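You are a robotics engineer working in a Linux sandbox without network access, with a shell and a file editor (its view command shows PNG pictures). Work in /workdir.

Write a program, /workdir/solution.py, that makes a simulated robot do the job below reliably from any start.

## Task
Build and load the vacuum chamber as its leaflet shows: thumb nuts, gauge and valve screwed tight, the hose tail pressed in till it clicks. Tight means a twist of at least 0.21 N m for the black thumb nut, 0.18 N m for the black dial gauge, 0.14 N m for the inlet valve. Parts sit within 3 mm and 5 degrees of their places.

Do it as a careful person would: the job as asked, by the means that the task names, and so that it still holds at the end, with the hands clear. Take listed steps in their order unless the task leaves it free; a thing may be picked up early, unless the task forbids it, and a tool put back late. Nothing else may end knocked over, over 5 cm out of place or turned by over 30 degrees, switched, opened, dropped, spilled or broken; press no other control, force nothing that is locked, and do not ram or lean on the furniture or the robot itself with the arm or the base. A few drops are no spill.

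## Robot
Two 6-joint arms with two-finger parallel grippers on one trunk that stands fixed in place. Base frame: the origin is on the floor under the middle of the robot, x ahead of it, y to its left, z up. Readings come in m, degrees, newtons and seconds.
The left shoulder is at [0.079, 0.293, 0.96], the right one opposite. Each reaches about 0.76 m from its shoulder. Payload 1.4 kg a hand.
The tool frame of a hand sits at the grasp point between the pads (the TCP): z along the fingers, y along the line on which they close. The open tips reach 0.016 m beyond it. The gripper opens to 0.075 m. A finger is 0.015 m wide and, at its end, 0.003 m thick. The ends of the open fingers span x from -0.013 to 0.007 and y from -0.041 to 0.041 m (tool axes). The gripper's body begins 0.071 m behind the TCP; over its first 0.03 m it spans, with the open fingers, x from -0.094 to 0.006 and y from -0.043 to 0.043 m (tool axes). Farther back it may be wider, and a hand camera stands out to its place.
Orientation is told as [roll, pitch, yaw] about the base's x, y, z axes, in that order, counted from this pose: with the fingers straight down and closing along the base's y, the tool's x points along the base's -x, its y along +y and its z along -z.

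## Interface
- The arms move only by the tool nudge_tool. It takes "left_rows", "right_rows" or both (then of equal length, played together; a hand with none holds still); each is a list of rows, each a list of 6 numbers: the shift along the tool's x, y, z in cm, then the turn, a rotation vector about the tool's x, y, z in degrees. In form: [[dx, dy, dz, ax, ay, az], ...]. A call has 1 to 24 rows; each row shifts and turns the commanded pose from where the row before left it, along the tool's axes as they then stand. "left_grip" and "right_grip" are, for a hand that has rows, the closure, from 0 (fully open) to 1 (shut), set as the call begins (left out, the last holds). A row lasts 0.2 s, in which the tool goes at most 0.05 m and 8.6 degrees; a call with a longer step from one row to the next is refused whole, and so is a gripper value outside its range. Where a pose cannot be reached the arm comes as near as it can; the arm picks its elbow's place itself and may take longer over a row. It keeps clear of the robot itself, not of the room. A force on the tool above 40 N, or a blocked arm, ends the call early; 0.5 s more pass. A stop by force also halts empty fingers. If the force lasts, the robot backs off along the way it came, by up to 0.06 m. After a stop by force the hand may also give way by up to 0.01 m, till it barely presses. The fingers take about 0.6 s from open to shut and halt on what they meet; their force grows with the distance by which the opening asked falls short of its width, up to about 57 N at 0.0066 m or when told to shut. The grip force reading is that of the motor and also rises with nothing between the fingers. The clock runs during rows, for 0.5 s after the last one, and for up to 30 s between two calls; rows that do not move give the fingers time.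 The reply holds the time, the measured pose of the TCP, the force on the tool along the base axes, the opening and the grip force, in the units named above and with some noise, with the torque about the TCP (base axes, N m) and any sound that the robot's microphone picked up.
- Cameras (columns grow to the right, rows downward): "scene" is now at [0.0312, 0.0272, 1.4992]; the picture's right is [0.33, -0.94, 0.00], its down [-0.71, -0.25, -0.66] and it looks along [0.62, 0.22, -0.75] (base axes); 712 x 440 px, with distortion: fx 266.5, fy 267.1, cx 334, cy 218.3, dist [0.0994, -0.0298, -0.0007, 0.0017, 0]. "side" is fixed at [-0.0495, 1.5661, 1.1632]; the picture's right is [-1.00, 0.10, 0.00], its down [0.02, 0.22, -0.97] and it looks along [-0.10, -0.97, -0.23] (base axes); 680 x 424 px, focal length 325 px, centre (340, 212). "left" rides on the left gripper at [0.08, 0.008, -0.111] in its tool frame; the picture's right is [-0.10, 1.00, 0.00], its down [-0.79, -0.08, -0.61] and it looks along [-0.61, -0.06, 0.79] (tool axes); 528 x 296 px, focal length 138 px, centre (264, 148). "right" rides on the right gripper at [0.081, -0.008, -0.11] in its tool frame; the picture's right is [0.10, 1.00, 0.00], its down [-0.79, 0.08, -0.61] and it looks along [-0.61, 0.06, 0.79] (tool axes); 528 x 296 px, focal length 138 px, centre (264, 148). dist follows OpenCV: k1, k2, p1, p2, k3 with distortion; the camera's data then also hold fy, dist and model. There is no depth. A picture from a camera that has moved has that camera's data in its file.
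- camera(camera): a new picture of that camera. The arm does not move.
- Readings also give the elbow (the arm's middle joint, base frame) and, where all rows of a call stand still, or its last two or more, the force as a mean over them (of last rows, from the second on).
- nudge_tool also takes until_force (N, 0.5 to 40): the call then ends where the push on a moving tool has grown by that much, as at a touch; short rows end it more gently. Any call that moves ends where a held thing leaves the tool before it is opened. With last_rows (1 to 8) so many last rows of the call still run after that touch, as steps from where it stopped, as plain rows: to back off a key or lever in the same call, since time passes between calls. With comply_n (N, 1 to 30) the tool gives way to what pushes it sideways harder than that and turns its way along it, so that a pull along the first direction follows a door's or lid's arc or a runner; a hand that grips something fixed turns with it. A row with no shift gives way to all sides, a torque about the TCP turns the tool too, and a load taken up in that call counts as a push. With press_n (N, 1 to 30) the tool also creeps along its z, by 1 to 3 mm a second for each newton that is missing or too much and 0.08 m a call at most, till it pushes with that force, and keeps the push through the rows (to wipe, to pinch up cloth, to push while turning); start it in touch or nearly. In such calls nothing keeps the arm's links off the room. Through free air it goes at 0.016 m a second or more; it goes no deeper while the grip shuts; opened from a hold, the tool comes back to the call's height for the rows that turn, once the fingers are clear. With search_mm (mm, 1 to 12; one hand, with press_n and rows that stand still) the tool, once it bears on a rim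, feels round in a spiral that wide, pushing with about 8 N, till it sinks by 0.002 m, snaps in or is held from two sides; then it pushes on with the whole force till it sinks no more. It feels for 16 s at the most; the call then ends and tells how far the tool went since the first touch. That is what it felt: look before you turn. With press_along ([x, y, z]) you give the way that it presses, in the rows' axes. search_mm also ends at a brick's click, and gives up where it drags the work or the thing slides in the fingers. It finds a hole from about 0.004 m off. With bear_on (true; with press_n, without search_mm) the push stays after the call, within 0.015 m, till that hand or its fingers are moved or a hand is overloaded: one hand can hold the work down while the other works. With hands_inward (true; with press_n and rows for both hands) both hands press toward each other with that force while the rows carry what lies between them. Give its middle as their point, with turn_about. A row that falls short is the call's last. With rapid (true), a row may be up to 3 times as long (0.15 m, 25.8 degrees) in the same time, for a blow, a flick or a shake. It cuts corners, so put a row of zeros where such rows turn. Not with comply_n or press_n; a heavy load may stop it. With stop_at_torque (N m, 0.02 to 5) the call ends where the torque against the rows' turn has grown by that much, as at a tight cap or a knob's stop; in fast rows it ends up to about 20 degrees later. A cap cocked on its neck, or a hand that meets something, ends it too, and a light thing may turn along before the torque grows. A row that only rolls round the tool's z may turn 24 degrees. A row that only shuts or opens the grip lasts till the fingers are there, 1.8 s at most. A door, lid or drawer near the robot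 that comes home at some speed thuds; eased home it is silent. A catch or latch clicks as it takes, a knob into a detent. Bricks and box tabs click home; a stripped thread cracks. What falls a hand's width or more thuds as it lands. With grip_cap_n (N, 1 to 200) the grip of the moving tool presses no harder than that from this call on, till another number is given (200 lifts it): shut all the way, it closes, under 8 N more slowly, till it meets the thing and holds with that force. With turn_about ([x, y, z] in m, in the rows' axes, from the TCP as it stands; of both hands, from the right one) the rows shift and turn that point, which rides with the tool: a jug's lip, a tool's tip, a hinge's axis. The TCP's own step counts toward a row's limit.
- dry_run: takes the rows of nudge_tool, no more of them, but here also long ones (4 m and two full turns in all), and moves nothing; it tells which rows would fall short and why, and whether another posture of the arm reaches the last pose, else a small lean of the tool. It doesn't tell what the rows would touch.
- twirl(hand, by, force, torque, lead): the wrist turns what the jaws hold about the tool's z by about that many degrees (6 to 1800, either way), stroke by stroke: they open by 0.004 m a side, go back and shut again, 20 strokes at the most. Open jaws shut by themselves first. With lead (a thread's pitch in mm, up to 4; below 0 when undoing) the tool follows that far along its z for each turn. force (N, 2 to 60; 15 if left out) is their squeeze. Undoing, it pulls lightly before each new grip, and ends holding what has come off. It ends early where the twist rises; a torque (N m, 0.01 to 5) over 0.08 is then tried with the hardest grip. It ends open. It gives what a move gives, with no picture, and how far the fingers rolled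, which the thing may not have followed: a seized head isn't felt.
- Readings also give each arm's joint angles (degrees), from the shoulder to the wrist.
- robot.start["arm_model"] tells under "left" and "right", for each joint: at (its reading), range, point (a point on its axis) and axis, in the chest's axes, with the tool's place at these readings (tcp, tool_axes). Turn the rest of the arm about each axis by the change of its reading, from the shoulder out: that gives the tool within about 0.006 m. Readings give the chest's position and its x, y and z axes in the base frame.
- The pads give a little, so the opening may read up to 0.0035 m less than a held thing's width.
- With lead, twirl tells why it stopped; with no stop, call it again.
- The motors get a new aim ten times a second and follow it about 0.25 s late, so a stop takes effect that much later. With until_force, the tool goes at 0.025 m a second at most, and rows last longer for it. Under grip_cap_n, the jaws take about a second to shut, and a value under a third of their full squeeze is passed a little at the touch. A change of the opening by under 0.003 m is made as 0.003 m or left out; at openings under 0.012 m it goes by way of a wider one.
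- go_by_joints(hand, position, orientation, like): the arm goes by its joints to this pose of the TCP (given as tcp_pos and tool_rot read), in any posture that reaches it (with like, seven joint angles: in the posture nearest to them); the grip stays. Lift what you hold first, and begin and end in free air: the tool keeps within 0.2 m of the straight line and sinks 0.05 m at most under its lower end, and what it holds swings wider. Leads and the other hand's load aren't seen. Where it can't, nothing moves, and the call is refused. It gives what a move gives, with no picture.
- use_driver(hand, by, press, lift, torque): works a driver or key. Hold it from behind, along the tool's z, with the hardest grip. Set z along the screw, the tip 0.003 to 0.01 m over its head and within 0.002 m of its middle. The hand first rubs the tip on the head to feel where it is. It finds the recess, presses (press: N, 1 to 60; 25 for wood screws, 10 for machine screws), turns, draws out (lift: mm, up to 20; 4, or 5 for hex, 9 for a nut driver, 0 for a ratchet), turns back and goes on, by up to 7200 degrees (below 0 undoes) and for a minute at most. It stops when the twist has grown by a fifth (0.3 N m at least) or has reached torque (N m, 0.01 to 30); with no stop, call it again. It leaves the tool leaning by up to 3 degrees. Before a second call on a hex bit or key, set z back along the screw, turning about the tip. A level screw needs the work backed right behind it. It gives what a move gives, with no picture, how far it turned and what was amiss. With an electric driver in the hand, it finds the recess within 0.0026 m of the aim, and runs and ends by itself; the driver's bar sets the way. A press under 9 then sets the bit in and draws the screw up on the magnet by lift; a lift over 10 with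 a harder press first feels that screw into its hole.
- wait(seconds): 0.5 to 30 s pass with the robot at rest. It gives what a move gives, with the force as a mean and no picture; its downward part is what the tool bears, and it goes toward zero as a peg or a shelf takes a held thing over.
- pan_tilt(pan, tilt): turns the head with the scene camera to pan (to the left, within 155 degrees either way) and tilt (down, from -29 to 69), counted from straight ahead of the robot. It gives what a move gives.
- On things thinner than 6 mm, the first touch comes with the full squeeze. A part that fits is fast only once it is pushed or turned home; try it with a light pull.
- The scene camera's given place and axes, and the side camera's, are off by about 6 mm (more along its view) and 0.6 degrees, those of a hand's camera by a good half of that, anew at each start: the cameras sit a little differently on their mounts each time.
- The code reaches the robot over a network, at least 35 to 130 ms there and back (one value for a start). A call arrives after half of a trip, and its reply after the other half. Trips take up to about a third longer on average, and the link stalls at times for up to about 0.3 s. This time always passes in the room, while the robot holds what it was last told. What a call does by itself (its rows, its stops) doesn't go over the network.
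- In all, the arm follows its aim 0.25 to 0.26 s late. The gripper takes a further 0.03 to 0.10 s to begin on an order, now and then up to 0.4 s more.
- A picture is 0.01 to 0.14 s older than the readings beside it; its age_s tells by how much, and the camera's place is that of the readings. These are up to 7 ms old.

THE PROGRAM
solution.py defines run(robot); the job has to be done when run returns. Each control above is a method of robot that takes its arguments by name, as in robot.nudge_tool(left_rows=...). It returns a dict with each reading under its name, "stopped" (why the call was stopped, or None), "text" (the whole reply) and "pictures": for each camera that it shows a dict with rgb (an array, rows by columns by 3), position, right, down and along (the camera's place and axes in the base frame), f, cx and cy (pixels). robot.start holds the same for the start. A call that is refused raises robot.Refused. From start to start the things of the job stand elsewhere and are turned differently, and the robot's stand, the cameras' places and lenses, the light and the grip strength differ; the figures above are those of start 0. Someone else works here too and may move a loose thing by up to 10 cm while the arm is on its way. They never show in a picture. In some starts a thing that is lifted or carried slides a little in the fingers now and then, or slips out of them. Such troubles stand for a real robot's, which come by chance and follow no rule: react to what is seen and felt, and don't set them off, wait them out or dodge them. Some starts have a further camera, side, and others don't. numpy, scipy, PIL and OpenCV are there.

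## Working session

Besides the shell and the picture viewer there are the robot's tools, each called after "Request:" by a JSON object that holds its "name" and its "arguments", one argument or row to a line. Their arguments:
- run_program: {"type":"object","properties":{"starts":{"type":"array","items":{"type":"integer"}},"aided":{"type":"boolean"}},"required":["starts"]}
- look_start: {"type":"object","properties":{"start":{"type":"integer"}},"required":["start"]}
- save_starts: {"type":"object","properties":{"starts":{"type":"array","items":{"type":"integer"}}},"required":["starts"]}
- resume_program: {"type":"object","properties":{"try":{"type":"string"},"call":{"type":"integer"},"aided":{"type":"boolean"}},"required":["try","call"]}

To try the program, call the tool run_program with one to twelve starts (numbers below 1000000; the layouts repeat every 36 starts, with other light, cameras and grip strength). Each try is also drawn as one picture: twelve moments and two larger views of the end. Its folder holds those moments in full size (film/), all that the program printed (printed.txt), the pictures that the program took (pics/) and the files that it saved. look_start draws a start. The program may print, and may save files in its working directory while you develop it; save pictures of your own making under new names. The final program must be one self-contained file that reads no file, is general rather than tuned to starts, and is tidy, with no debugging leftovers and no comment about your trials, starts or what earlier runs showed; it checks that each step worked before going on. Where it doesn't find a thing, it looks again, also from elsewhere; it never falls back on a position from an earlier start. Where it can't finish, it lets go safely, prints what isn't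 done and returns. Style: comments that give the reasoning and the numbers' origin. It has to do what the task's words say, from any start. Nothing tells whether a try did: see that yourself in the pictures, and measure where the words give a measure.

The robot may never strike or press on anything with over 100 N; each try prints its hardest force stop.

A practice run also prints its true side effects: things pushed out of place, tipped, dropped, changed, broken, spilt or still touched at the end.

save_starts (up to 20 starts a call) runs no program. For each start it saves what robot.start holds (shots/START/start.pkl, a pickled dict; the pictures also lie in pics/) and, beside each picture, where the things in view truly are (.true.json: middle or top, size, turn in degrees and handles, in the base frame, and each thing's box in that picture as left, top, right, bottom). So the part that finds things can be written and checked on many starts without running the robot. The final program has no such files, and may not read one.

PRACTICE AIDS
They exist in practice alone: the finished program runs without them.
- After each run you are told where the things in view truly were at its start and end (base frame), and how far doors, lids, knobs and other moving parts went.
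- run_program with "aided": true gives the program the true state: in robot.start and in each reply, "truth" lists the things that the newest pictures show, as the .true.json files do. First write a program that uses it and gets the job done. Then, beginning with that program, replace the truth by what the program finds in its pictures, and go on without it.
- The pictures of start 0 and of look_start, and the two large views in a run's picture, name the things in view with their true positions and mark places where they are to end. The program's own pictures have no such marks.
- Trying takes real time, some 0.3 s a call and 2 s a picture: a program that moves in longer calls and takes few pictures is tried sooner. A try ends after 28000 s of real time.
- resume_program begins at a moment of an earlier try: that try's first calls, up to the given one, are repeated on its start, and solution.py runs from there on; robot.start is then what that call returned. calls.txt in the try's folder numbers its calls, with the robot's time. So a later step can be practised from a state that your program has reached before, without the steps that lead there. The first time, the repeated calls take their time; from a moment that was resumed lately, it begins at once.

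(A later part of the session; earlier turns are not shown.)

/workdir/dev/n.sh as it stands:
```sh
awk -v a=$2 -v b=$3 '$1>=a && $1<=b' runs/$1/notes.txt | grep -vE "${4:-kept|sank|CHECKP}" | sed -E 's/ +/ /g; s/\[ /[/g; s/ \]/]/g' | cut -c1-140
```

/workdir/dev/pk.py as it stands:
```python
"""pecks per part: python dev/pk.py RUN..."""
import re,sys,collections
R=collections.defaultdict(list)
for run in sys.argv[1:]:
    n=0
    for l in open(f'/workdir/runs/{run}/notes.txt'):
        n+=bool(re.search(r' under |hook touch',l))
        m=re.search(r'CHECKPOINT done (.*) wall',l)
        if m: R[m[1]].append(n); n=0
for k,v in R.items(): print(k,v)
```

Request:
{"name": "run_program", "arguments": {
  "starts": [0,1,7,8,10,15,17],
  "aided": true
}}

```text
start 0: the program ran to its end; ended at 1606 s after 945 calls; force stops 0; side effects: vc gauge is still touched; picture: runs/037_start0/film.png
truly, at the start (base frame, m): chamber base middle [0.515, 0.11, 0.82], turned -83.0 degrees; flat black gasket middle [0.462, 0.455, 0.754], turned -86.0 degrees; red rim gasket middle [0.682, 0.48, 0.745], turned -173.0 degrees; clear chamber tube middle [0.613, 0.297, 0.795], turned 98.0 degrees; white blank cradle middle [0.496, 0.261, 0.75], turned -155.0 degrees; steel sinker weight middle [0.4, 0.31, 0.752], turned -95.0 degrees; chamber lid middle [0.621, -0.1, 0.76], turned -80.0 degrees; maple pen blank middle [0.449, -0.217, 0.785], turned -82.0 degrees; maple pen blank middle [0.455, -0.261, 0.785], turned -82.0 degrees; maple pen blank middle [0.461, -0.306, 0.785], turned -82.0 degrees; wide steel washer middle [0.363, -0.077, 0.767], turned -82.0 degrees; wide steel washer middle [0.37, -0.133, 0.767], turned -82.0 degrees; wide steel washer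 middle [0.378, -0.188, 0.767], turned -82.0 degrees; blue sealing ring middle [0.386, -0.244, 0.767], turned -82.0 degrees; blue sealing ring middle [0.393, -0.299, 0.767], turned -82.0 degrees; black thumb nut middle [0.343, 0.351, 0.747], turned 45.0 degrees
truly, at the end (base frame, m): chamber base middle [0.417, 0.08, 0.82], turned -81.0 degrees; flat black gasket middle [0.417, 0.081, 0.755], turned -138.0 degrees; red rim gasket middle [0.417, 0.08, 0.866], turned 135.0 degrees; clear chamber tube middle [0.416, 0.081, 0.812], turned 66.0 degrees; white blank cradle middle [0.416, 0.079, 0.763], turned 99.0 degrees; steel sinker weight middle [0.417, 0.08, 0.842], turned 99.0 degrees; chamber lid middle [0.428, 0.082, 0.879], turned -81.0 degrees; maple pen blank middle [0.413, 0.102, 0.797], turned 9.0 degrees; maple pen blank middle [0.416, 0.078, 0.797], turned 9.0 degrees; maple pen blank middle [0.42, 0.056, 0.797], turned 10.0 degrees; wide steel washer middle [0.378, 0.017, 0.878], turned -64.0 degrees; blue sealing ring middle [0.414, 0.112, 0.888], turned -40.0 degrees; blue sealing ring middle [0.42, 0.048, 0.886], turned -30.0 degrees; black thumb nut middle [0.378, 0.017, 0.894], turned -6.0 degrees; black thumb nut middle [0.356, 0.23, 0.747], turned -132.0 degrees; black thumb nut middle [0.683, 0.036, 0.747], turned 139.0 degrees
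carry
    self.go(arm, tops[max(np.flatnonzero(roomy), default=0)], 0.02)
    ~~~~~~~^^^^^^^^^^^^^^^^^^^^^^^^^^^^^^^^^^^^^^^^^^^^^^^^^^^^^^^^
  File "solution.py", line 1605, in go
    path = Space(arm, self.standing(), self.other(arm)).route(arm.q, q, arm.opening, margin, least_x)
  File "solution.py", line 1514, in route
    if clear(start, goal):
       ~~~~~^^^^^^^^^^^^^
  File "solution.py", line 1500, in clear
    path = self.leg(a, b)
  File "solution.py", line 1491, in leg
    count = int(np.abs((b - a) * [0.6, 0.6, 0.5, 0.3, 0.2, 0.15]).sum() / 0.015) + 2
            ~~~^^^^^^^^^^^^^^^^^^^^^^^^^^^^^^^^^^^^^^^^^^^^^^^^^^^^^^^^^^^^^^^^^
ValueError: cannot convert float NaN to integer

start 1: the program ran to its end; ended at 1286 s after 729 calls; force stops 0; side effects: none; picture: runs/037_start1/film.png
truly, at the start (base frame, m): chamber base middle [0.426, 0.148, 0.82], turned -89.0 degrees; flat black gasket middle [0.334, 0.484, 0.754], turned -85.0 degrees; red rim gasket middle [0.6, 0.456, 0.745], turned 88.0 degrees; clear chamber tube middle [0.5, 0.309, 0.795], turned -91.0 degrees; white blank cradle middle [0.575, 0.138, 0.75], turned 177.0 degrees; steel sinker weight middle [0.275, 0.343, 0.752], turned 21.0 degrees; chamber lid middle [0.511, -0.138, 0.76], turned -91.0 degrees; maple pen blank middle [0.374, -0.221, 0.785], turned -95.0 degrees; maple pen blank middle [0.37, -0.266, 0.785], turned -95.0 degrees; maple pen blank middle [0.366, -0.311, 0.785], turned -95.0 degrees; wide steel washer middle [0.322, -0.066, 0.767], turned -95.0 degrees; wide steel washer middle [0.317, -0.122, 0.767], turned -95.0 degrees; wide steel washer middle [0.312, -0.178, 0.767], turned -95.0 degrees; blue sealing ring middle [0.307,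 -0.233, 0.767], turned -95.0 degrees; blue sealing ring middle [0.302, -0.289, 0.767], turned -95.0 degrees; black thumb nut middle [0.551, -0.003, 0.747], turned -97.0 degrees
truly, at the end (base frame, m): chamber base middle [0.389, 0.077, 0.82], turned -88.0 degrees; flat black gasket middle [0.389, 0.077, 0.755], turned -141.0 degrees; red rim gasket middle [0.388, 0.078, 0.866], turned 31.0 degrees; clear chamber tube middle [0.388, 0.077, 0.812], turned -123.0 degrees; white blank cradle middle [0.389, 0.076, 0.763], turned 93.0 degrees; steel sinker weight middle [0.388, 0.078, 0.842], turned 92.0 degrees; chamber lid middle [0.401, 0.077, 0.879], turned -87.0 degrees; maple pen blank middle [0.388, 0.1, 0.797], turned 2.0 degrees; maple pen blank middle [0.389, 0.076, 0.797], turned 3.0 degrees; maple pen blank middle [0.39, 0.052, 0.797], turned 2.0 degrees; wide steel washer middle [0.344, 0.018, 0.878], turned -88.0 degrees; wide steel washer middle [0.318, -0.123, 0.767], turned -95.0 degrees; wide steel washer middle [0.313, -0.179, 0.767], turned -95.0 degrees; blue sealing ring middle [0.387, 0.108, 0.886], turned -57.0 degrees; blue sealing ring middle [0.39, 0.045, 0.886], turned 10.0 degrees; black thumb nut middle [0.551, -0.003, 0.747], turned -97.0 degrees
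The chamber is built and loaded.

start 7: the program ran to its end; ended at 1784 s after 1086 calls; force stops 0; side effects: none; picture: runs/037_start7/film.png
truly, at the start (base frame, m): chamber base middle [0.584, 0.132, 0.82], turned -92.0 degrees; flat black gasket middle [0.489, 0.457, 0.754], turned -96.0 degrees; red rim gasket middle [0.663, 0.486, 0.745], turned 76.0 degrees; clear chamber tube middle [0.66, 0.34, 0.795], turned -90.0 degrees; white blank cradle middle [0.512, 0.283, 0.75], turned 34.0 degrees; steel sinker weight middle [0.426, 0.284, 0.752], turned 106.0 degrees; chamber lid middle [0.667, -0.13, 0.76], turned -79.0 degrees; maple pen blank middle [0.498, -0.241, 0.785], turned -84.0 degrees; maple pen blank middle [0.503, -0.285, 0.785], turned -84.0 degrees; maple pen blank middle [0.508, -0.33, 0.785], turned -84.0 degrees; wide steel washer middle [0.415, -0.099, 0.767], turned -84.0 degrees; wide steel washer middle [0.422, -0.155, 0.767], turned -84.0 degrees; wide steel washer middle [0.428, -0.21, 0.767], turned -84.0 degrees; blue sealing ring middle [0.434, -0.266, 0.767], turned -84.0 degrees; blue sealing ring middle [0.441, -0.322, 0.767], turned -84.0 degrees; black thumb nut middle [0.428, 0.146, 0.747], turned -154.0 degrees
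truly, at the end (base frame, m): chamber base middle [0.467, 0.08, 0.82], turned -91.0 degrees; flat black gasket middle [0.467, 0.08, 0.755], turned -149.0 degrees; red rim gasket middle [0.466, 0.08, 0.866], turned 15.0 degrees; clear chamber tube middle [0.466, 0.08, 0.812], turned -133.0 degrees; white blank cradle middle [0.467, 0.079, 0.763], turned -91.0 degrees; chamber lid middle [0.479, 0.079, 0.879], turned -91.0 degrees; maple pen blank middle [0.467, 0.103, 0.797], turned -1.0 degrees; maple pen blank middle [0.467, 0.079, 0.797], turned -1.0 degrees; maple pen blank middle [0.466, 0.055, 0.797], turned -1.0 degrees; wide steel washer middle [0.417, 0.025, 0.878], turned -63.0 degrees; wide steel washer middle [0.42, -0.153, 0.767], turned -83.0 degrees; wide steel washer middle [0.427, -0.209, 0.767], turned -83.0 degrees; blue sealing ring middle [0.467, 0.111, 0.886], turned -59.0 degrees; blue sealing ring middle [0.466, 0.048, 0.886], turned -50.0 degrees; black thumb nut middle [0.418, 0.024, 0.894], turned 154.0 degrees; black thumb nut middle [0.67, -0.009, 0.747], turned 120.0 degrees
The chamber is built and loaded.

start 8: the program ran to its end; ended at 365 s after 178 calls; force stops 0; side effects: vc blank0 is still touched; picture: runs/037_start8/film.png
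truly, at the start (base frame, m): chamber base middle [0.584, 0.09, 0.82], turned -90.0 degrees; flat black gasket middle [0.446, 0.415, 0.754], turned -94.0 degrees; red rim gasket middle [0.68, 0.475, 0.745], turned 17.0 degrees; clear chamber tube middle [0.668, 0.273, 0.795], turned -135.0 degrees; white blank cradle middle [0.527, 0.287, 0.75], turned -94.0 degrees; steel sinker weight middle [0.431, 0.243, 0.752], turned 47.0 degrees; chamber lid middle [0.654, -0.16, 0.76], turned -61.0 degrees; maple pen blank middle [0.499, -0.215, 0.785], turned -89.0 degrees; maple pen blank middle [0.5, -0.26, 0.785], turned -89.0 degrees; maple pen blank middle [0.501, -0.305, 0.785], turned -89.0 degrees; wide steel washer middle [0.429, -0.066, 0.767], turned -89.0 degrees; wide steel washer middle [0.431, -0.122, 0.767], turned -89.0 degrees; wide steel washer middle [0.432, -0.178, 0.767], turned -89.0 degrees; blue sealing ring middle [0.433, -0.234, 0.767], turned -89.0 degrees; blue sealing ring middle [0.435, -0.29, 0.767], turned -89.0 degrees; black thumb nut middle [0.72, 0.07, 0.747], turned -62.0 degrees
truly, at the end (base frame, m): chamber base middle [0.468, 0.074, 0.82], turned -85.0 degrees; flat black gasket middle [0.469, 0.074, 0.755], turned -142.0 degrees; red rim gasket middle [0.68, 0.475, 0.745], turned 17.0 degrees; clear chamber tube middle [0.668, 0.273, 0.795], turned -135.0 degrees; white blank cradle middle [0.468, 0.075, 0.763], turned 95.0 degrees; steel sinker weight middle [0.431, 0.243, 0.752], turned 47.0 degrees; chamber lid middle [0.654, -0.16, 0.76], turned -61.0 degrees; maple pen blank middle [0.499, -0.215, 0.807], turned -89.0 degrees; maple pen blank middle [0.5, -0.26, 0.785], turned -89.0 degrees; maple pen blank middle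 [0.501, -0.305, 0.785], turned -89.0 degrees; wide steel washer middle [0.429, -0.066, 0.767], turned -89.0 degrees; wide steel washer middle [0.431, -0.122, 0.767], turned -89.0 degrees; wide steel washer middle [0.432, -0.178, 0.767], turned -89.0 degrees; blue sealing ring middle [0.433, -0.234, 0.767], turned -89.0 degrees; blue sealing ring middle [0.435, -0.29, 0.767], turned -89.0 degrees; black thumb nut middle [0.72, 0.07, 0.747], turned -62.0 degrees
carry
    self.go(arm, tops[max(np.flatnonzero(roomy), default=0)], 0.02)
    ~~~~~~~^^^^^^^^^^^^^^^^^^^^^^^^^^^^^^^^^^^^^^^^^^^^^^^^^^^^^^^^
  File "solution.py", line 1605, in go
    path = Space(arm, self.standing(), self.other(arm)).route(arm.q, q, arm.opening, margin, least_x)
  File "solution.py", line 1514, in route
    if clear(start, goal):
       ~~~~~^^^^^^^^^^^^^
  File "solution.py", line 1500, in clear
    path = self.leg(a, b)
  File "solution.py", line 1491, in leg
    count = int(np.abs((b - a) * [0.6, 0.6, 0.5, 0.3, 0.2, 0.15]).sum() / 0.015) + 2
            ~~~^^^^^^^^^^^^^^^^^^^^^^^^^^^^^^^^^^^^^^^^^^^^^^^^^^^^^^^^^^^^^^^^^
ValueError: cannot convert float NaN to integer

start 10: the program ran to its end; ended at 1942 s after 1137 calls; force stops 0; side effects: vc washer0 is still touched; picture: runs/037_start10/film.png
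truly, at the start (base frame, m): chamber base middle [0.563, 0.096, 0.82], turned -1.0 degrees; flat black gasket middle [0.399, 0.401, 0.754], turned -101.0 degrees; red rim gasket middle [0.674, 0.467, 0.745], turned 79.0 degrees; clear chamber tube middle [0.625, 0.319, 0.795], turned -95.0 degrees; white blank cradle middle [0.514, 0.43, 0.75], turned 101.0 degrees; steel sinker weight middle [0.481, 0.28, 0.752], turned 7.0 degrees; chamber lid middle [0.615, -0.159, 0.76], turned -104.0 degrees; maple pen blank middle [0.456, -0.218, 0.785], turned -79.0 degrees; maple pen blank middle [0.464, -0.262, 0.785], turned -79.0 degrees; maple pen blank middle [0.473, -0.306, 0.785], turned -79.0 degrees; wide steel washer middle [0.362, -0.083, 0.767], turned -79.0 degrees; wide steel washer middle [0.373, -0.138, 0.767], turned -79.0 degrees; wide steel washer middle [0.384, -0.193, 0.767], turned -79.0 degrees; blue sealing ring middle [0.394, -0.248, 0.767], turned -79.0 degrees; blue sealing ring middle [0.405, -0.303, 0.767], turned -79.0 degrees; black thumb nut middle [0.384, 0.164, 0.747], turned 94.0 degrees
truly, at the end (base frame, m): chamber base middle [0.422, 0.065, 0.82], turned 1.0 degrees; flat black gasket middle [0.421, 0.065, 0.755], turned 177.0 degrees; red rim gasket middle [0.421, 0.064, 0.866], turned 7.0 degrees; clear chamber tube middle [0.421, 0.064, 0.812], turned -156.0 degrees; white blank cradle middle [0.421, 0.064, 0.763], turned 1.0 degrees; steel sinker weight middle [0.421, 0.066, 0.842], turned 1.0 degrees; chamber lid middle [0.421, 0.077, 0.879], turned 1.0 degrees; maple pen blank middle [0.445, 0.064, 0.797], turned -89.0 degrees; maple pen blank middle [0.421, 0.065, 0.797], turned -88.0 degrees; maple pen blank middle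 [0.397, 0.064, 0.797], turned -86.0 degrees; wide steel washer middle [0.471, 0.018, 0.932], turned -31.0 degrees; wide steel washer middle [0.365, -0.142, 0.767], turned -78.0 degrees; wide steel washer middle [0.376, -0.196, 0.767], turned -77.0 degrees; blue sealing ring middle [0.388, -0.251, 0.767], turned -77.0 degrees; blue sealing ring middle [0.405, -0.282, 0.759], turned 53.0 degrees; black thumb nut middle [0.377, 0.248, 0.747], turned 103.0 degrees
The left hand is not clear: no free place for the washer.
in ORDER]
                                  ~~~~~~~~^^^^^^
  File "solution.py", line 2966, in add
    self.persist(thing, lambda: self.build_in(thing, tighten=kind != "nut"))
    ~~~~~~~~~~~~^^^^^^^^^^^^^^^^^^^^^^^^^^^^^^^^^^^^^^^^^^^^^^^^^^^^^^^^^^^^
  File "solution.py", line 2851, in persist
    self.recover(thing, mishap, thorough=attempt % 2 == 0)
    ~~~~~~~~~~~~^^^^^^^^^^^^^^^^^^^^^^^^^^^^^^^^^^^^^^^^^^
  File "solution.py", line 3053, in _rec
    if MISHAPS[0]>6 or self.link.readings.get('clock',0)>1900: self.finish(); raise RuntimeError('dev limit')
                                                                              ^^^^^^^^^^^^^^^^^^^^^^^^^^^^^^^
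RuntimeError: dev limit

start 15: the program ran to its end; ended at 937 s after 443 calls; force stops 0; side effects: none; picture: runs/037_start15/film.png
truly, at the start (base frame, m): chamber base middle [0.535, 0.163, 0.82], turned -101.0 degrees; flat black gasket middle [0.446, 0.497, 0.754], turned -53.0 degrees; red rim gasket middle [0.699, 0.555, 0.745], turned 139.0 degrees; clear chamber tube middle [0.631, 0.388, 0.795], turned 166.0 degrees; white blank cradle middle [0.5, 0.347, 0.75], turned -17.0 degrees; steel sinker weight middle [0.366, 0.33, 0.752], turned 70.0 degrees; chamber lid middle [0.57, -0.088, 0.76], turned -65.0 degrees; maple pen blank middle [0.424, -0.174, 0.785], turned -89.0 degrees; maple pen blank middle [0.424, -0.219, 0.785], turned -89.0 degrees; maple pen blank middle [0.425, -0.264, 0.785], turned -89.0 degrees; wide steel washer middle [0.356, -0.025, 0.767], turned -89.0 degrees; wide steel washer middle [0.357, -0.081, 0.767], turned -89.0 degrees; wide steel washer middle [0.357, -0.137, 0.767], turned -89.0 degrees; blue sealing ring middle [0.358, -0.193, 0.767], turned -89.0 degrees; blue sealing ring middle [0.359, -0.249, 0.767], turned -89.0 degrees; black thumb nut middle [0.371, 0.098, 0.747], turned 152.0 degrees
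truly, at the end (base frame, m): chamber base middle [0.429, 0.113, 0.82], turned -98.0 degrees; flat black gasket middle [0.429, 0.113, 0.755], turned -121.0 degrees; red rim gasket middle [0.699, 0.555, 0.745], turned 139.0 degrees; clear chamber tube middle [0.546, 0.271, 0.793], turned 37.0 degrees; white blank cradle middle [0.428, 0.112, 0.763], turned -98.0 degrees; steel sinker weight middle [0.428, 0.116, 0.842], turned -98.0 degrees; chamber lid middle [0.57, -0.088, 0.76], turned -65.0 degrees; maple pen blank middle [0.432, 0.137, 0.797], turned -8.0 degrees; maple pen blank middle [0.428, 0.112, 0.797], turned -9.0 degrees; maple pen blank middle [0.425, 0.09, 0.797], turned -8.0 degrees; wide steel washer middle [0.356, -0.025, 0.767], turned -89.0 degrees; wide steel washer middle [0.357, -0.081, 0.767], turned -89.0 degrees; wide steel washer middle [0.357, -0.137, 0.767], turned -89.0 degrees; blue sealing ring middle [0.358, -0.193, 0.767], turned -89.0 degrees; blue sealing ring middle [0.359, -0.249, 0.767], turned -89.0 degrees; black thumb nut middle [0.515, -0.23, 0.747], turned 142.0 degrees
in ORDER]
                                  ~~~~~~~~^^^^^^
  File "solution.py", line 2966, in add
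    self.persist(thing, lambda: self.build_in(thing, tighten=kind != "nut"))
    ~~~~~~~~~~~~^^^^^^^^^^^^^^^^^^^^^^^^^^^^^^^^^^^^^^^^^^^^^^^^^^^^^^^^^^^^
  File "solution.py", line 2851, in persist
    self.recover(thing, mishap, thorough=attempt % 2 == 0)
    ~~~~~~~~~~~~^^^^^^^^^^^^^^^^^^^^^^^^^^^^^^^^^^^^^^^^^^
  File "solution.py", line 3053, in _rec
    if MISHAPS[0]>6 or self.link.readings.get('clock',0)>1900: self.finish(); raise RuntimeError('dev limit')
                                                                              ^^^^^^^^^^^^^^^^^^^^^^^^^^^^^^^
RuntimeError: dev limit

start 17: the program ran to its end; ended at 1511 s after 808 calls; force stops 0; side effects: none; picture: runs/037_start17/film.png
truly, at the start (base frame, m): chamber base middle [0.568, 0.001, 0.82], turned -86.0 degrees; flat black gasket middle [0.404, 0.333, 0.754], turned -78.0 degrees; red rim gasket middle [0.63, 0.35, 0.745], turned -8.0 degrees; clear chamber tube middle [0.632, 0.191, 0.795], turned 159.0 degrees; white blank cradle middle [0.493, 0.213, 0.75], turned 149.0 degrees; steel sinker weight middle [0.427, 0.109, 0.752], turned 105.0 degrees; chamber lid middle [0.592, -0.323, 0.76], turned -106.0 degrees; maple pen blank middle [0.432, -0.373, 0.785], turned -94.0 degrees; maple pen blank middle [0.429, -0.417, 0.785], turned -94.0 degrees; maple pen blank middle [0.425, -0.462, 0.785], turned -94.0 degrees; wide steel washer middle [0.377, -0.218, 0.767], turned -94.0 degrees; wide steel washer middle [0.373, -0.274, 0.767], turned -94.0 degrees; wide steel washer middle [0.369, -0.33, 0.767], turned -94.0 degrees; blue sealing ring middle [0.365, -0.386, 0.767], turned -94.0 degrees; blue sealing ring middle [0.361, -0.442, 0.767], turned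 -94.0 degrees; black thumb nut middle [0.408, 0.19, 0.747], turned 35.0 degrees
truly, at the end (base frame, m): chamber base middle [0.418, 0.035, 0.82], turned -90.0 degrees; flat black gasket middle [0.418, 0.036, 0.755], turned -110.0 degrees; red rim gasket middle [0.417, 0.036, 0.866], turned -58.0 degrees; clear chamber tube middle [0.416, 0.035, 0.812], turned 125.0 degrees; white blank cradle middle [0.418, 0.034, 0.763], turned 89.0 degrees; steel sinker weight middle [0.417, 0.036, 0.842], turned 90.0 degrees; chamber lid middle [0.43, 0.034, 0.879], turned -90.0 degrees; maple pen blank middle [0.419, 0.058, 0.797], turned -1.0 degrees; maple pen blank middle [0.418, 0.034, 0.797], turned -1.0 degrees; maple pen blank middle [0.417, 0.01, 0.797], turned -1.0 degrees; wide steel washer middle [0.372, -0.274, 0.767], turned -94.0 degrees; wide steel washer middle [0.368, -0.33, 0.767], turned -94.0 degrees; blue sealing ring middle [0.418, 0.066, 0.886], turned -38.0 degrees; blue sealing ring middle [0.418, 0.003, 0.886], turned -32.0 degrees; black thumb nut middle [0.371, -0.022, 0.894], turned 3.0 degrees; black thumb nut middle [0.655, -0.17, 0.747], turned -5.0 degrees
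The chamber is built and loaded.
```

```bash
cd /workdir; ls runs/037_start0 | grep -v state_; ls runs/037_start0/pics | wc -l; du -sh runs/037_*; for r in runs/037_*; do echo "== $r"; grep -E "FAILED|SLID" $r/notes.txt | sed -E 's/ +/ /g' | cut -c1-100 | head -14; done; python dev/pk.py 037_start{0,1,7,8,10,15,17}
```

```text
calls.txt
film
film.png
log.pkl
notes.txt
pics
printed.txt
snaps.pkl
solution.py
468
66M	runs/037_start0
59M	runs/037_start1
67M	runs/037_start10
39M	runs/037_start15
62M	runs/037_start17
73M	runs/037_start7
19M	runs/037_start8
== runs/037_start0
 499 FAILED the left arm was stopped: stopped in row 8 (left hand): the held thing left the tool; th
 942 FAILED out of the right arm's reach
== runs/037_start1
 283 FAILED the left arm was stopped: stopped in row 8 (left hand): the held thing left the tool; th
 336 SLID
== runs/037_start10
 94 FAILED the base is not where it was
 419 FAILED the left arm was stopped: stopped in row 12 (left hand): the held thing left the tool; t
 751 FAILED the washer does not go into its seat
 851 FAILED the washer does not go into its seat
 990 FAILED the washer does not go into its seat
1134 FAILED the washer does not go into its seat
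== runs/037_start15
 345 FAILED the tube is not where it was
 382 FAILED the tube is not where it was
 399 FAILED neither hand can take the tube
 404 FAILED neither hand can take the tube
 427 FAILED neither hand can take the tube
 433 FAILED neither hand can take the tube
 440 FAILED neither hand can take the tube
== runs/037_start17
 340 FAILED the sinker is not where it was
 359 FAILED the fingers do not get round the sinker
 405 FAILED neither hand can take the tube
 450 SLID
== runs/037_start7
 925 FAILED the fingers closed to 14.0 mm on the tail
 956 FAILED the fingers closed to 14.0 mm on the tail
1033 FAILED the tail does not come to rest over its seat
== runs/037_start8
black gasket [0, 0, 0, 0, 0, 0, 0]
cradle [3, 1, 1, 1, 2, 1, 1]
blank [9, 7, 1, 1, 1, 1, 2, 9, 2, 1, 3, 4, 1, 4, 1, 4, 1, 3]
sinker [1, 1, 1, 1, 1, 1]
tube [7, 4, 2, 2, 1]
red gasket [1, 1, 3, 1, 1]
lid [1, 1, 2, 1, 2]
washer [1, 1, 1, 1]
nut [1, 1, 1, 1]
ring [0, 0, 0, 0, 0, 0, 0, 0]
valve [5, 1, 2, 2]
gauge [1, 8, 2]
tail [1, 1, 1]
```

```bash
cd /workdir; mkdir -p keep; (for r in runs/037_*; do cp -al $r/pics keep/$(basename $r) 2>/dev/null || cp -r $r/pics keep/$(basename $r); done); bash dev/n.sh 037_start15 325 443 'sank|anchor|watch' | head -60; python dev/tr.py 037_start15 0 443 tube XXX all
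```

```text
 326 held [-3.04 -0.27 1.33] [0.05 -0.74 0.4] 0.76 0.72 0.64 29.70
 327 CHECKPOINT over sinker wall 800 clock 630.10
 329 held [-1.75 0.13 1.02] [0.13 0.56 0.41] 0.66 0.52 0.66 29.70
 329 miss [1.92 -0.82] -0.11 askew 0.59 above 11.22
 335 held [-1.79 0.38 1.58] [-0.29 0.5 0.15] 0.67 0.70 0.68 29.70
 335 miss [0.01 0.12] -0.12 askew 0.55 above 5.17
 336 under 4.80 at [-0.01 -0.12 0.06] [-1.46 0.7]
 337 down [-1.5 2.09 -1.52] [0.4 0.25 -0.04]
 342 SITS sinker [-1.48 1.65 0.62] [0.35 -1.07 0.12] 0.71 0.93
 342 CHECKPOINT done sinker wall 823 clock 646.40
 342 PLAN tube left 0.80 30.00 5.20
 345 sight tube [22.31 -3.4 0.45] -0.00 0.10 0.93
 345 FAILED the tube is not where it was
 345 CHECKPOINT failed tube wall 828 clock 654.10
 354 inspected tube [633.82 390.97 740.] 0.08 [600. 429. 743.] yaw 0.0 tilt 0.9
 357 sightings [(np.float64(-0.37), array([576., 438., 740.])), (np.float64(-0.17), array([510., 396., 740.])), (np.float64(-0.16), array([6
 363 inspected tube [576. 438. 740.] 0.61 [569. 438.5 740.5] yaw 0.0 tilt 0.4
 367 inspected tube [510. 396. 740.] 0.61 [569. 438.5 740.5] yaw 0.0 tilt 0.4
 373 inspected tube [642. 480. 740.] 0.61 [569. 438.5 740.5] yaw 0.0 tilt 0.4
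 375 sightings [(np.float64(-0.1), array([690., 201., 740.])), (np.float64(-0.05), array([732., 135., 740.])), (np.float64(-0.03), array([54
 380 inspected tube [690. 201. 740.] 0.61 [569. 438.5 740.5] yaw 0.0 tilt 0.4
 380 PLAN tube left 0.60 24.00 5.20
 382 sight tube [27.35 -7.64 0.37] 0.00 0.06 0.86
 382 FAILED the tube is not where it was
 382 CHECKPOINT failed tube wall 946 clock 767.40
 391 inspected tube [569.04 438.52 740.] 0.01 [564.5 495.2 796.1] yaw -31.0 tilt 90.2
 395 sightings [(np.float64(-0.22), array([549., 279., 740.])), (np.float64(-0.11), array([483., 237., 740.])), (np.float64(-0.08), array([5
 399 inspected tube [549. 279. 740.] 0.90 [500.1 310.9 794.3] yaw -53.3 tilt 90.2
 399 FAILED neither hand can take the tube
 399 CHECKPOINT failed tube wall 985 clock 810.90
 404 inspected tube [533.03 266.79 740.] 0.87 [499.5 310.7 794.5] yaw -53.3 tilt 90.2
 404 FAILED neither hand can take the tube
 404 CHECKPOINT failed tube wall 998 clock 823.50
 413 inspected tube [532.39 266.54 740.] 0.67 [498.6 309.6 794.7] yaw -53.7 tilt 90.7
 416 sightings [(np.float64(-0.38), array([540., 264., 740.])), (np.float64(-0.17), array([483., 210., 740.])), (np.float64(-0.14), array([6
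 420 inspected tube [483. 210. 740.] 0.67 [498.6 309.6 794.7] yaw -53.7 tilt 90.7
 422 sightings [(np.float64(-0.08), array([546., 270., 740.])), (np.float64(-0.06), array([438., 429., 740.])), (np.float64(-0.04), array([4
 427 inspected tube [546. 270. 740.] 0.67 [498.6 309.6 794.7] yaw -53.7 tilt 90.7
 427 FAILED neither hand can take the tube
 427 CHECKPOINT failed tube wall 1064 clock 893.10
 433 inspected tube [531.24 265.28 740.] 0.88 [579.5 230.9 794.5] yaw 118.3 tilt 89.9
 433 FAILED neither hand can take the tube
 433 CHECKPOINT failed tube wall 1079 clock 908.10
 440 inspected tube [546.32 274.77 740.] 0.86 [580.1 231.5 794.7] yaw 126.8 tilt 89.8
 440 FAILED neither hand can take the tube
 440 CHECKPOINT failed tube wall 1095 clock 924.40
 443 Traceback (most recent call last):
 443 wall 1102.38 cpu 151.42
0 tub(96,225 z0 y166 t0) | 
69 tub(107,229 z0 y166 t0) | 
70 tub(124,236 z0 y166 t0) | 
71 tub(141,244 z0 y166 t0) | 
72 tub(153,250 z0 y166 t0) | 
73 tub(168,257 z0 y166 t0) | 
74 tub(178,263 z0 y166 t0) | 
75 tub(188,268 z0 y166 t0) | 
76 tub(202,275 z0 y166 t0) | 
343 tub(148,318 z0 y166 t0) | 
344 tub(141,323 z0 y165 t0) | 
350 tub(141,322 z0 y165 t0) | 
366 tub(146,325 z0 y162 t0) | 
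368 tub(154,320 z0 y168 t0) | 
369 tub(154,320 z0 y169 t0) | 
371 tub(77,286 z0 y85 t0) | 
372 tub(64,306 z0 y48 t0) | 
374 tub(101,144 z-20 y35 t91) | 
375 tub(101,145 z-20 y36 t90) | 
376 tub(102,146 z-20 y36 t90) | 
378 tub(104,147 z-19 y36 t90) | 
379 tub(106,149 z-18 y36 t90) | 
381 tub(104,148 z-19 y36 t90) | 
419 tub(114,156 z-11 y36 t90) | 
421 tub(117,158 z-8 y37 t90) | 
```

```bash
cd /workdir; cat dev/moves.py; python dev/moves.py 037_start{0,1,7,10,15,17} 036_start6 2>&1 | cut -c1-200 | head -30
```

```text
"""python dev/moves.py RUN a b [words]: when things moved (truth)"""
import pickle,sys,numpy as np
L=pickle.load(open(f'/workdir/runs/{sys.argv[1]}/log.pkl','rb')); a,b=int(sys.argv[2]),int(sys.argv[3]); W=sys.argv[4:]; last={}
for l in L:
    out=[]
    for t in l['reply'].get('truth') or []:
        k=t['name']; v=np.r_[t['centre'][:2],t['foot_top_z'][0],t['tilt']/2000]; old=last.setdefault(k,[])
        if not any(np.abs(v-o).max()<.0016 for o in old[-12:]):
            if old and (not W or any(w in k for w in W)): out.append(f"{k.split()[-1]} {np.round(v[:3]*1000).astype(int)} y{t['yaw']:.0f} t{t['tilt']}")
            old.append(v)
    if out and a<=l['n']<=b: print(l['n'],'; '.join(out))
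Traceback (most recent call last):
  File "/workdir/dev/moves.py", line 3, in <module>
    L=pickle.load(open(f'/workdir/runs/{sys.argv[1]}/log.pkl','rb')); a,b=int(sys.argv[2]),int(sys.argv[3]); W=sys.argv[4:]; last={}
                                                                          ~~~^^^^^^^^^^^^^
ValueError: invalid literal for int() with base 10: '037_start1'
```

```bash
cd /workdir; bash dev/n.sh 037_start17 337 460 'sank|anchor|watch|CHECK|sightings' | head -50; python dev/tr.py 037_start17 335 460 tube,sinker XXX all | tr '\n' ' '
```

```text
 338 sight sinker [5.14 -1.76 0.47] 0.25 0.38 0.93
 340 sight sinker [-1.41 -0.61 0.38] -1.58 0.33 0.93
 340 FAILED the sinker is not where it was
 350 inspected sinker [643.52 196.41 740.] 0.84 [642.1 196.7 741.6] yaw 166.2 tilt 0.1
 350 PLAN sinker left 1.28 30.00 30.00
 352 sight sinker [-0.78 -0.58 0.73] -0.23 0.87 0.93
 354 sight sinker [1.35 0.24 0.87] 0.03 0.86 0.94
 359 at grasp [10.14 -1.89 4.42] [-0.08 -2.21 -0.3]
 359 FAILED the fingers do not get round the sinker
 369 inspected sinker [642.7 196.4 740.] 0.94 [643.4 196. 741.7] yaw 166.1 tilt 0.3
 369 PLAN sinker left 1.28 30.00 30.00
 371 sight sinker [-1.6 0.91 1.69] 0.16 0.86 0.93
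 373 sight sinker [-0.25 -0.01 1.88] -0.24 0.87 0.93
 380 at grasp [1.27 0.22 2.04] [0.41 -0.61 0.5]
 381 opening 29.70 31.6
 384 held [0.39 0.24 -0.25] [-0.06 -2.1 0.22] 0.88 0.60 0.64 29.70
 389 held [-0.17 -0.05 0.03] [-0.07 3.22 -0.36] 0.86 0.82 0.64 29.70
 392 held [0.63 0.02 -0.44] [0.44 2.89 0.21] 0.85 0.67 0.66 29.70
 392 miss [-0.29 -0.4] 0.05 askew 2.82 above 17.68
 397 held [-0.37 0.14 0.18] [0.23 0.17 0.1] 0.78 0.80 0.66 29.70
 397 miss [-0.32 -0.37] 0.03 askew 0.14 above 4.64
 399 under 4.29 at [-0.16 -0.27 -0.07] [-0.89 1.03]
 400 down [-0.71 0.43 -1.11] [0.28 0. 0.04]
 405 SITS sinker [-0.53 0.5 -0.72] [0.41 2.33 0.29] 0.90 0.93
 405 FAILED neither hand can take the tube
 414 inspected tube [785.68 -147.28 740.] 0.46 [758. -202.2 793.8] yaw 91.4 tilt 89.4
 422 inspected tube [750. 243. 740.] 0.64 [744.8 256.5 740.3] yaw 0.0 tilt 0.3
 426 inspected tube [672. 243. 740.] 0.64 [744.8 256.5 740.3] yaw 0.0 tilt 0.3
 435 inspected tube [774. -270. 740.] 0.64 [744.8 256.5 740.3] yaw 0.0 tilt 0.3
 435 PLAN tube left 2.55 52.00 5.20
 438 sight tube [1.2 1.75 -0.72] -0.00 0.52 0.85
 440 sight tube [-0.56 0.87 0.06] -0.00 0.44 0.86
 445 at grasp [0.81 -0.17 -0.37] [-0.12 0.06 0.39]
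 446 opening 6.90 44.2
 450 SLID
 450 held [4.05 0.12 -9.77] [0.34 -4.65 0.46] 0.58 0.18 0.83 5.30
 455 held [2.11 0.1 -0.51] [0.4 0.19 0.24] 0.62 0.37 0.83 5.30
 459 held [-2.11 0.17 -0.15] [0.19 0.01 -0.23] 0.34 0.26 0.77 5.30
 459 miss [0.74 -0.22] -0.01 askew 0.36 above 12.65
335 tub(303,213 z0 y160 t0) sin(224,158 z0 y166 t0) |  337 tub(305,214 z0 y160 t0) |  339 tub(315,216 z0 y160 t0) |  342 tub(316,216 z0 y160 t0) |  356 tub(319,217 z0 y161 t0) |  357 tub(321,217 z0 y161 t0) |  358 tub(324,218 z0 y161 t0) |  359 tub(327,219 z0 y162 t0) |  381 sin(225,159 z0 y166 t0) |  382 sin(223,159 z17 y166 t1) |  383 sin(222,159 z23 y166 t1) |  385 sin(15,-5 z131 y91 t3) |  386 sin(0,0 z118 y90 t3) |  387 sin(0,1 z118 y90 t3) |  389 sin(0,0 z118 y90 t3) |  390 sin(3,-2 z113 y90 t2) |  393 sin(3,-1 z108 y90 t2) |  394 sin(2,-1 z105 y90 t1) |  395 sin(1,0 z101 y90 t1) |  398 sin(1,-1 z101 y90 t1) |  399 sin(-1,1 z92 y90 t1) |  400 sin(0,1 z90 y90 t0) |  402 sin(-1,1 z90 y90 t0) |  446 tub(326,221 z0 y161 t1) |  447 tub(322,221 z8 y161 t2) |  448 tub(322,221 z14 y161 t2) |  449 tub(336,223 z20 y165 t5) |  451 tub(0,-1 z177 y125 t0) |  452 tub(-2,1 z175 y125 t1) |  453 tub(-1,1 z175 y125 t1) |  456 tub(3,-1 z38 y125 t2) |  457 tub(3,-2 z37 y125 t2) |  460 tub(1,-1 z30 y125 t1) |  
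```

```bash
cd /workdir; bash dev/n.sh 037_start17 0 140 'sank|anchor|watch|CHECK|sightings|pull|held|opening' | head -24; python dev/moves.py 037_start17 0 336 tube sinker | tr '\n' '|' | cut -c1-900; echo; python dev/moves.py 037_start10 0 100 base nut| tr '\n' '|' | cut -c1-1200;  bash dev/n.sh 037_start10 0 125 'sank|anchor|watch|CHECK|sightings|pull|held|opening' | head -24
```

```text
 36 SITE [0.41 0.04 0.74]
 36 ASIDE sinker left 0.84 1.22 24.00 [426.9 111.3 740.] yaw 104.6 tilt 0.0 [613.5 200. 740.] yaw 0.0 tilt 0.0
 39 sight sinker [-1.09 -0.67 0.88] -0.28 0.95 0.93
 41 sight sinker [-0.25 1.16 1.83] 0.12 0.86 0.94
 43 at grasp [0.76 -0.5 0.61] [0.31 -0.55 -0.09]
 60 DRAG right 10.14 47.00 [-161.34 37.9 0.11] [37.63 -25.66 29.76]
 63 sight base [-1.01 -2.71 5.26] -0.73 0.74 0.68
 65 sight base [0.5 0.49 4.77] 0.20 0.63 0.59
 69 at grasp [-1. 0.44 -0.3] [0.63 -0.03 0.26]
 88 sight base [4.21 4.43 -0.96] -0.70 0.45 0.69
 93 BASE [413.3 44.1 739.9] yaw -87.2 tilt 0.1 [416.6 38.5 742.8] yaw -89.8 tilt 0.8 0.83
 93 PLAN black gasket left 1.89 30.00 11.30
 95 sight black gasket [-1.78 0.57 1.85] -0.00 0.95 0.79
 97 sight black gasket [-0.32 0.13 1.96] -0.00 0.96 0.83
 98 at grasp [0.1 -0.54 -0.08] [-0.03 -0.02 0.03]
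 110 miss [-1.95 3.97] -0.02 askew 0.66 above 12.45
 116 miss [-0.69 -1.4] 0.01 askew 1.22 above 4.38
 123 SITS black gasket [0.03 0.97 0.15] [-0. -0.37 0.] 0.72 0.41
 123 PLAN cradle left 2.66 30.00 30.00
 125 sight cradle [-0.6 0.87 0.92] 0.05 1.00 0.91
 127 sight cradle [-0.02 0.25 0.74] -0.17 0.97 0.91
 129 at grasp [0.3 -1.06 0.08] [0.35 0.1 0.43]
 139 miss [-1.67 -0.58] -0.01 askew 1.34 above 12.30
45 weight [424 111 758] y105 t1|46 weight [425 111 764] y105 t0|48 tube [692 237 740] y160 t0; weight [609 191 774] y179 t1|50 tube [706 243 740] y160 t0; weight [625 192 762] y179 t4|52 tube [711 244 740] y160 t0; weight [630 193 760] y180 t5|53 tube [714 245 740] y160 t0; weight [633 193 758] y180 t5|54 tube [717 246 740] y160 t0; weight [635 193 755] y180 t6|55 tube [720 247 740] y160 t0; weight [638 193 753] y180 t6|57 weight [642 193 740] y166 t0|

43 nut [385 164 762] y94 t0|45 nut [378 249 764] y104 t1|46 nut [385 246 748] y104 t2|47 nut [380 247 742] y104 t0|48 nut [379 247 740] y104 t0|79 base [545  91 740] y-1 t0|80 base [530  87 740] y-1 t0|81 base [517  82 740] y-1 t0|82 base [504  78 740] y0 t0|83 base [491  75 740] y0 t0|84 base [480  72 740] y0 t0|85 base [467  70 740] y0 t0|86 base [452  68 740] y0 t0|87 base [437  66 740] y1 t0|88 base [422  65 740] y1 t0|
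 36 SITE [0.41 0.07 0.74]
 36 ASIDE nut left 0.74 1.20 18.00 [386. 165.4 740.4] yaw 0.0 tilt 0.0 [380.8 250. 740.] yaw 80.0 tilt 0.0
 38 sight nut [-0.76 -1.17 0.75] -0.00 0.97 0.86
 40 sight nut [-0.32 0.37 0.96] -0.00 0.92 0.86
 41 at grasp [0.25 0.14 0.74] [-0.03 -0.09 0.1]
 51 ASIDE nut left 0.92 1.67 18.00 [428.8 110.3 740.1] yaw -0.0 tilt 0.0 [340.8 300. 740.] yaw 180.0 tilt 0.0
 53 sight nut [-0.58 -0.73 0.99] 0.00 0.95 0.84
 55 sight nut [0.08 0.97 1.61] 0.00 0.91 0.85
 56 at grasp [0.49 -0.49 0.3] [-0.09 0. 0.05]
 67 DRAG right 10.40 47.00 [-155.16 -26.88 -0.16] [-27.43 36.32 29.8]
 70 sight base [1.66 -0.84 3.44] -0.64 0.62 0.69
 72 sight base [-0.78 1.57 3.31] 0.05 0.59 0.60
 76 at grasp [0.41 -0.57 0.24] [1.03 0.13 0.77]
 94 sight base [-2.55 0.11 0.79] -0.45 0.28 0.67
 94 FAILED the base is not where it was
 106 inspected base [410.51 70.6 740.] 0.49 [423.7 65.3 743.1] yaw 1.3 tilt 0.7
 115 inspected base [358. 63. 740.] 0.53 [423.9 64.1 742.1] yaw 0.8 tilt 0.6
```

```bash
cd /workdir; bash dev/n.sh 037_start10 560 680 'sank|watch|CHECK|sightings|opening' | sed -E 's/ tip .*//' | head -52; python dev/tr.py 037_start10 580 660 washer 'hook|miss' | sed -E 's/ tip .*//; s/askew.*//' | head -24
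```

```text
 566 anchor right [-0.75 1.4 4.17] [0.33 0.6 0.09] 0.83 0.33
 566 anchor left [-0.06 0.26 0.49] [0.08 -0.08 0.32] 0.91 0.11
 566 held [0.04 0.08 0.2] [0.84 1.43 -0.35] 0.45 0.24 0.83 26.50
 566 miss [13.98 9.15] 0.53 askew 0.20 above 4.11
 580 anchor right [0.04 0.66 5.24] [0.56 0.42 -0.13] 0.83 0.31
 580 anchor left [0.04 -0.71 -0.69] [-0.31 0.06 0.62] 0.97 0.13
 580 held [0.24 0.57 -0.35] [-0.16 1.41 0.27] 0.49 0.24 0.84 26.50
 580 miss [8.66 5.57] -0.50 askew 0.86 above 2.48
 589 anchor right [-0.59 1.66 4.8] [0.47 0.44 -0.15] 0.85 0.30
 589 anchor left [0.02 0.07 -1.23] [-0.01 -0.09 0.28] 0.94 0.12
 589 held [0.2 -0.05 -0.04] [0.49 0.55 0.32] 0.45 0.34 0.83 26.90
 589 miss [5.9 6.09] -0.31 askew 0.66 above 0.78
 599 anchor right [0.2 0.68 4.76] [0.49 0.37 -0.12] 0.83 0.28
 599 anchor left [0.02 0.17 0.7] [0.08 -0.08 0.3] 0.92 0.11
 599 held [-0.55 -1.03 0.32] [0.94 0.71 0.54] 0.50 0.40 0.83 26.90
 599 miss [0.93 1.29] -0.40 askew 2.22 above 3.34
 606 under 10.85 at [1.09 0.31 -0.01] [0.34 -0.79]
 607 down [-1.98 -0.04 -0.69] [0.21 -0.23 0.45]
 614 anchor right [-1.13 0.41 4.21] [0.25 0.58 -0.37] 0.73 0.30
 614 anchor left [0.55 -0.44 1.22] [-0.25 -0.08 0.3] 0.87 0.12
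 614 SITS lid [-0.58 -1.12 0.35] [0.18 0.63 0.72] 0.72 0.85
 614 PLAN washer left 0.77 24.00 22.00
 618 anchor left [1.6 -3.05 0.87] [0.48 0.57 0.82] 0.25 0.53
 618 sight washer [-6.87 -10.24 0.] -0.00 0.84 0.83
 620 anchor left [-0.1 -2.72 -0.79] [-0.13 -0.35 -1.23] 0.31 0.48
 620 sight washer [-0.12 0.6 0.] -0.01 0.78 0.84
 624 at grasp [-0.21 -0.57 0.75] [-0.39 -1.1 1.82]
 628 held [-0.07 -0.19 -0.1] [-0.09 -0.5 0.] 0.89 0.86 0.60 19.40
 630 anchor left [-0.31 -1.92 2.33] [-0.07 0.06 -0.1] 0.84 0.53
 630 target [-0.1 -0.24 0.03] 0.84 0.73
 630 held [0.01 -0.27 0.03] [-0.06 -0.17 0.] 0.74 0.69 0.60 19.40
 633 anchor left [-0.35 -1.53 2.4] [-0.1 0.41 0.49] 0.84 0.52
 633 target [-0.06 0.16 -0.13] 1.00 0.68
 633 held [-0.05 0.01 -0.18] [-0.03 -0.84 -0.01] 0.91 0.82 0.59 19.40
 633 miss [1.36 1.57] -0.19 askew 0.41 above 11.39
 637 anchor left [-0.67 -2.13 2.2] [-0.12 0.38 0.5] 0.75 0.51
 637 target [0.09 0.1 -0.] 0.91 0.30
 637 held [-0.05 0.02 -0.18] [-0.03 -0.9 -0.01] 0.94 0.87 0.59 19.40
 637 miss [0.36 0.05] -0.25 askew 0.94 above 3.32
 638 hook touch [-4.58 -0.12 -2.02]
 639 hook swept2.5 [-4.91 -0.22 -5.94]
 640 hook level [-11.9 1.53 -19.39]
 641 hook tug [-15.49 0.33 -18.46]
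 642 down [-6.01 3.23 -1.96] [0.72 1.09 -0.13]
 647 anchor left [-0.51 -1.2 2.49] [-0.16 0.42 0.41] 0.77 0.52
 647 target [0.14 0.33 -0.09] 0.71 0.68
 647 held [-0.04 0.08 -0.13] [-0.02 -0.82 -0.01] 0.86 0.71 0.59 19.40
 647 miss [2.7 1.05] -0.17 askew 0.20 above 10.37
 650 anchor left [-0.64 -1.46 2.27] [-0.15 0.41 0.34] 0.78 0.50
 650 target [0.12 0.17 -0.03] 0.98 0.46
 650 held [0. -0.11 0.05] [-0.01 -0.47 -0.01] 0.76 0.77 0.60 19.40
 650 miss [0.11 -0.85] -0.29 askew 1.01 above 5.98
580 was(-70,-154 z26 y-78 t0) was(-58,-207 z26 y-78 t0) was(-46,-261 z26 y-77 t0) | miss [8.66 5.57] -0.50 
589  | miss [5.9 6.09] -0.31 
599  | miss [0.93 1.29] -0.40 
633 was(47,-42 z168 y-58 t18) was(-57,-207 z26 y-78 t0) | miss [1.36 1.57] -0.19 
637 was(47,-40 z160 y-58 t17) | miss [0.36 0.05] -0.25 
638 was(46,-40 z156 y-58 t17) | hook touch [-4.58 -0.12 -2.02]
639 was(46,-39 z153 y-58 t17) | hook swept2.5 [-4.91 -0.22 -5.94]
640 was(42,-36 z145 y-57 t1) | hook level [-11.9 1.53 -19.39]
641 was(39,-34 z144 y-57 t1) | hook tug [-15.49 0.33 -18.46]
647 was(42,-39 z167 y-58 t19) | miss [2.7 1.05] -0.17 
650 was(45,-37 z163 y-58 t19) | miss [0.11 -0.85] -0.29 
653 was(43,-37 z153 y-58 t18) | hook touch [-8.07 0.15 -4.2]
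657 was(46,-43 z168 y-59 t20) | miss [4.06 0.85] -0.19 
```

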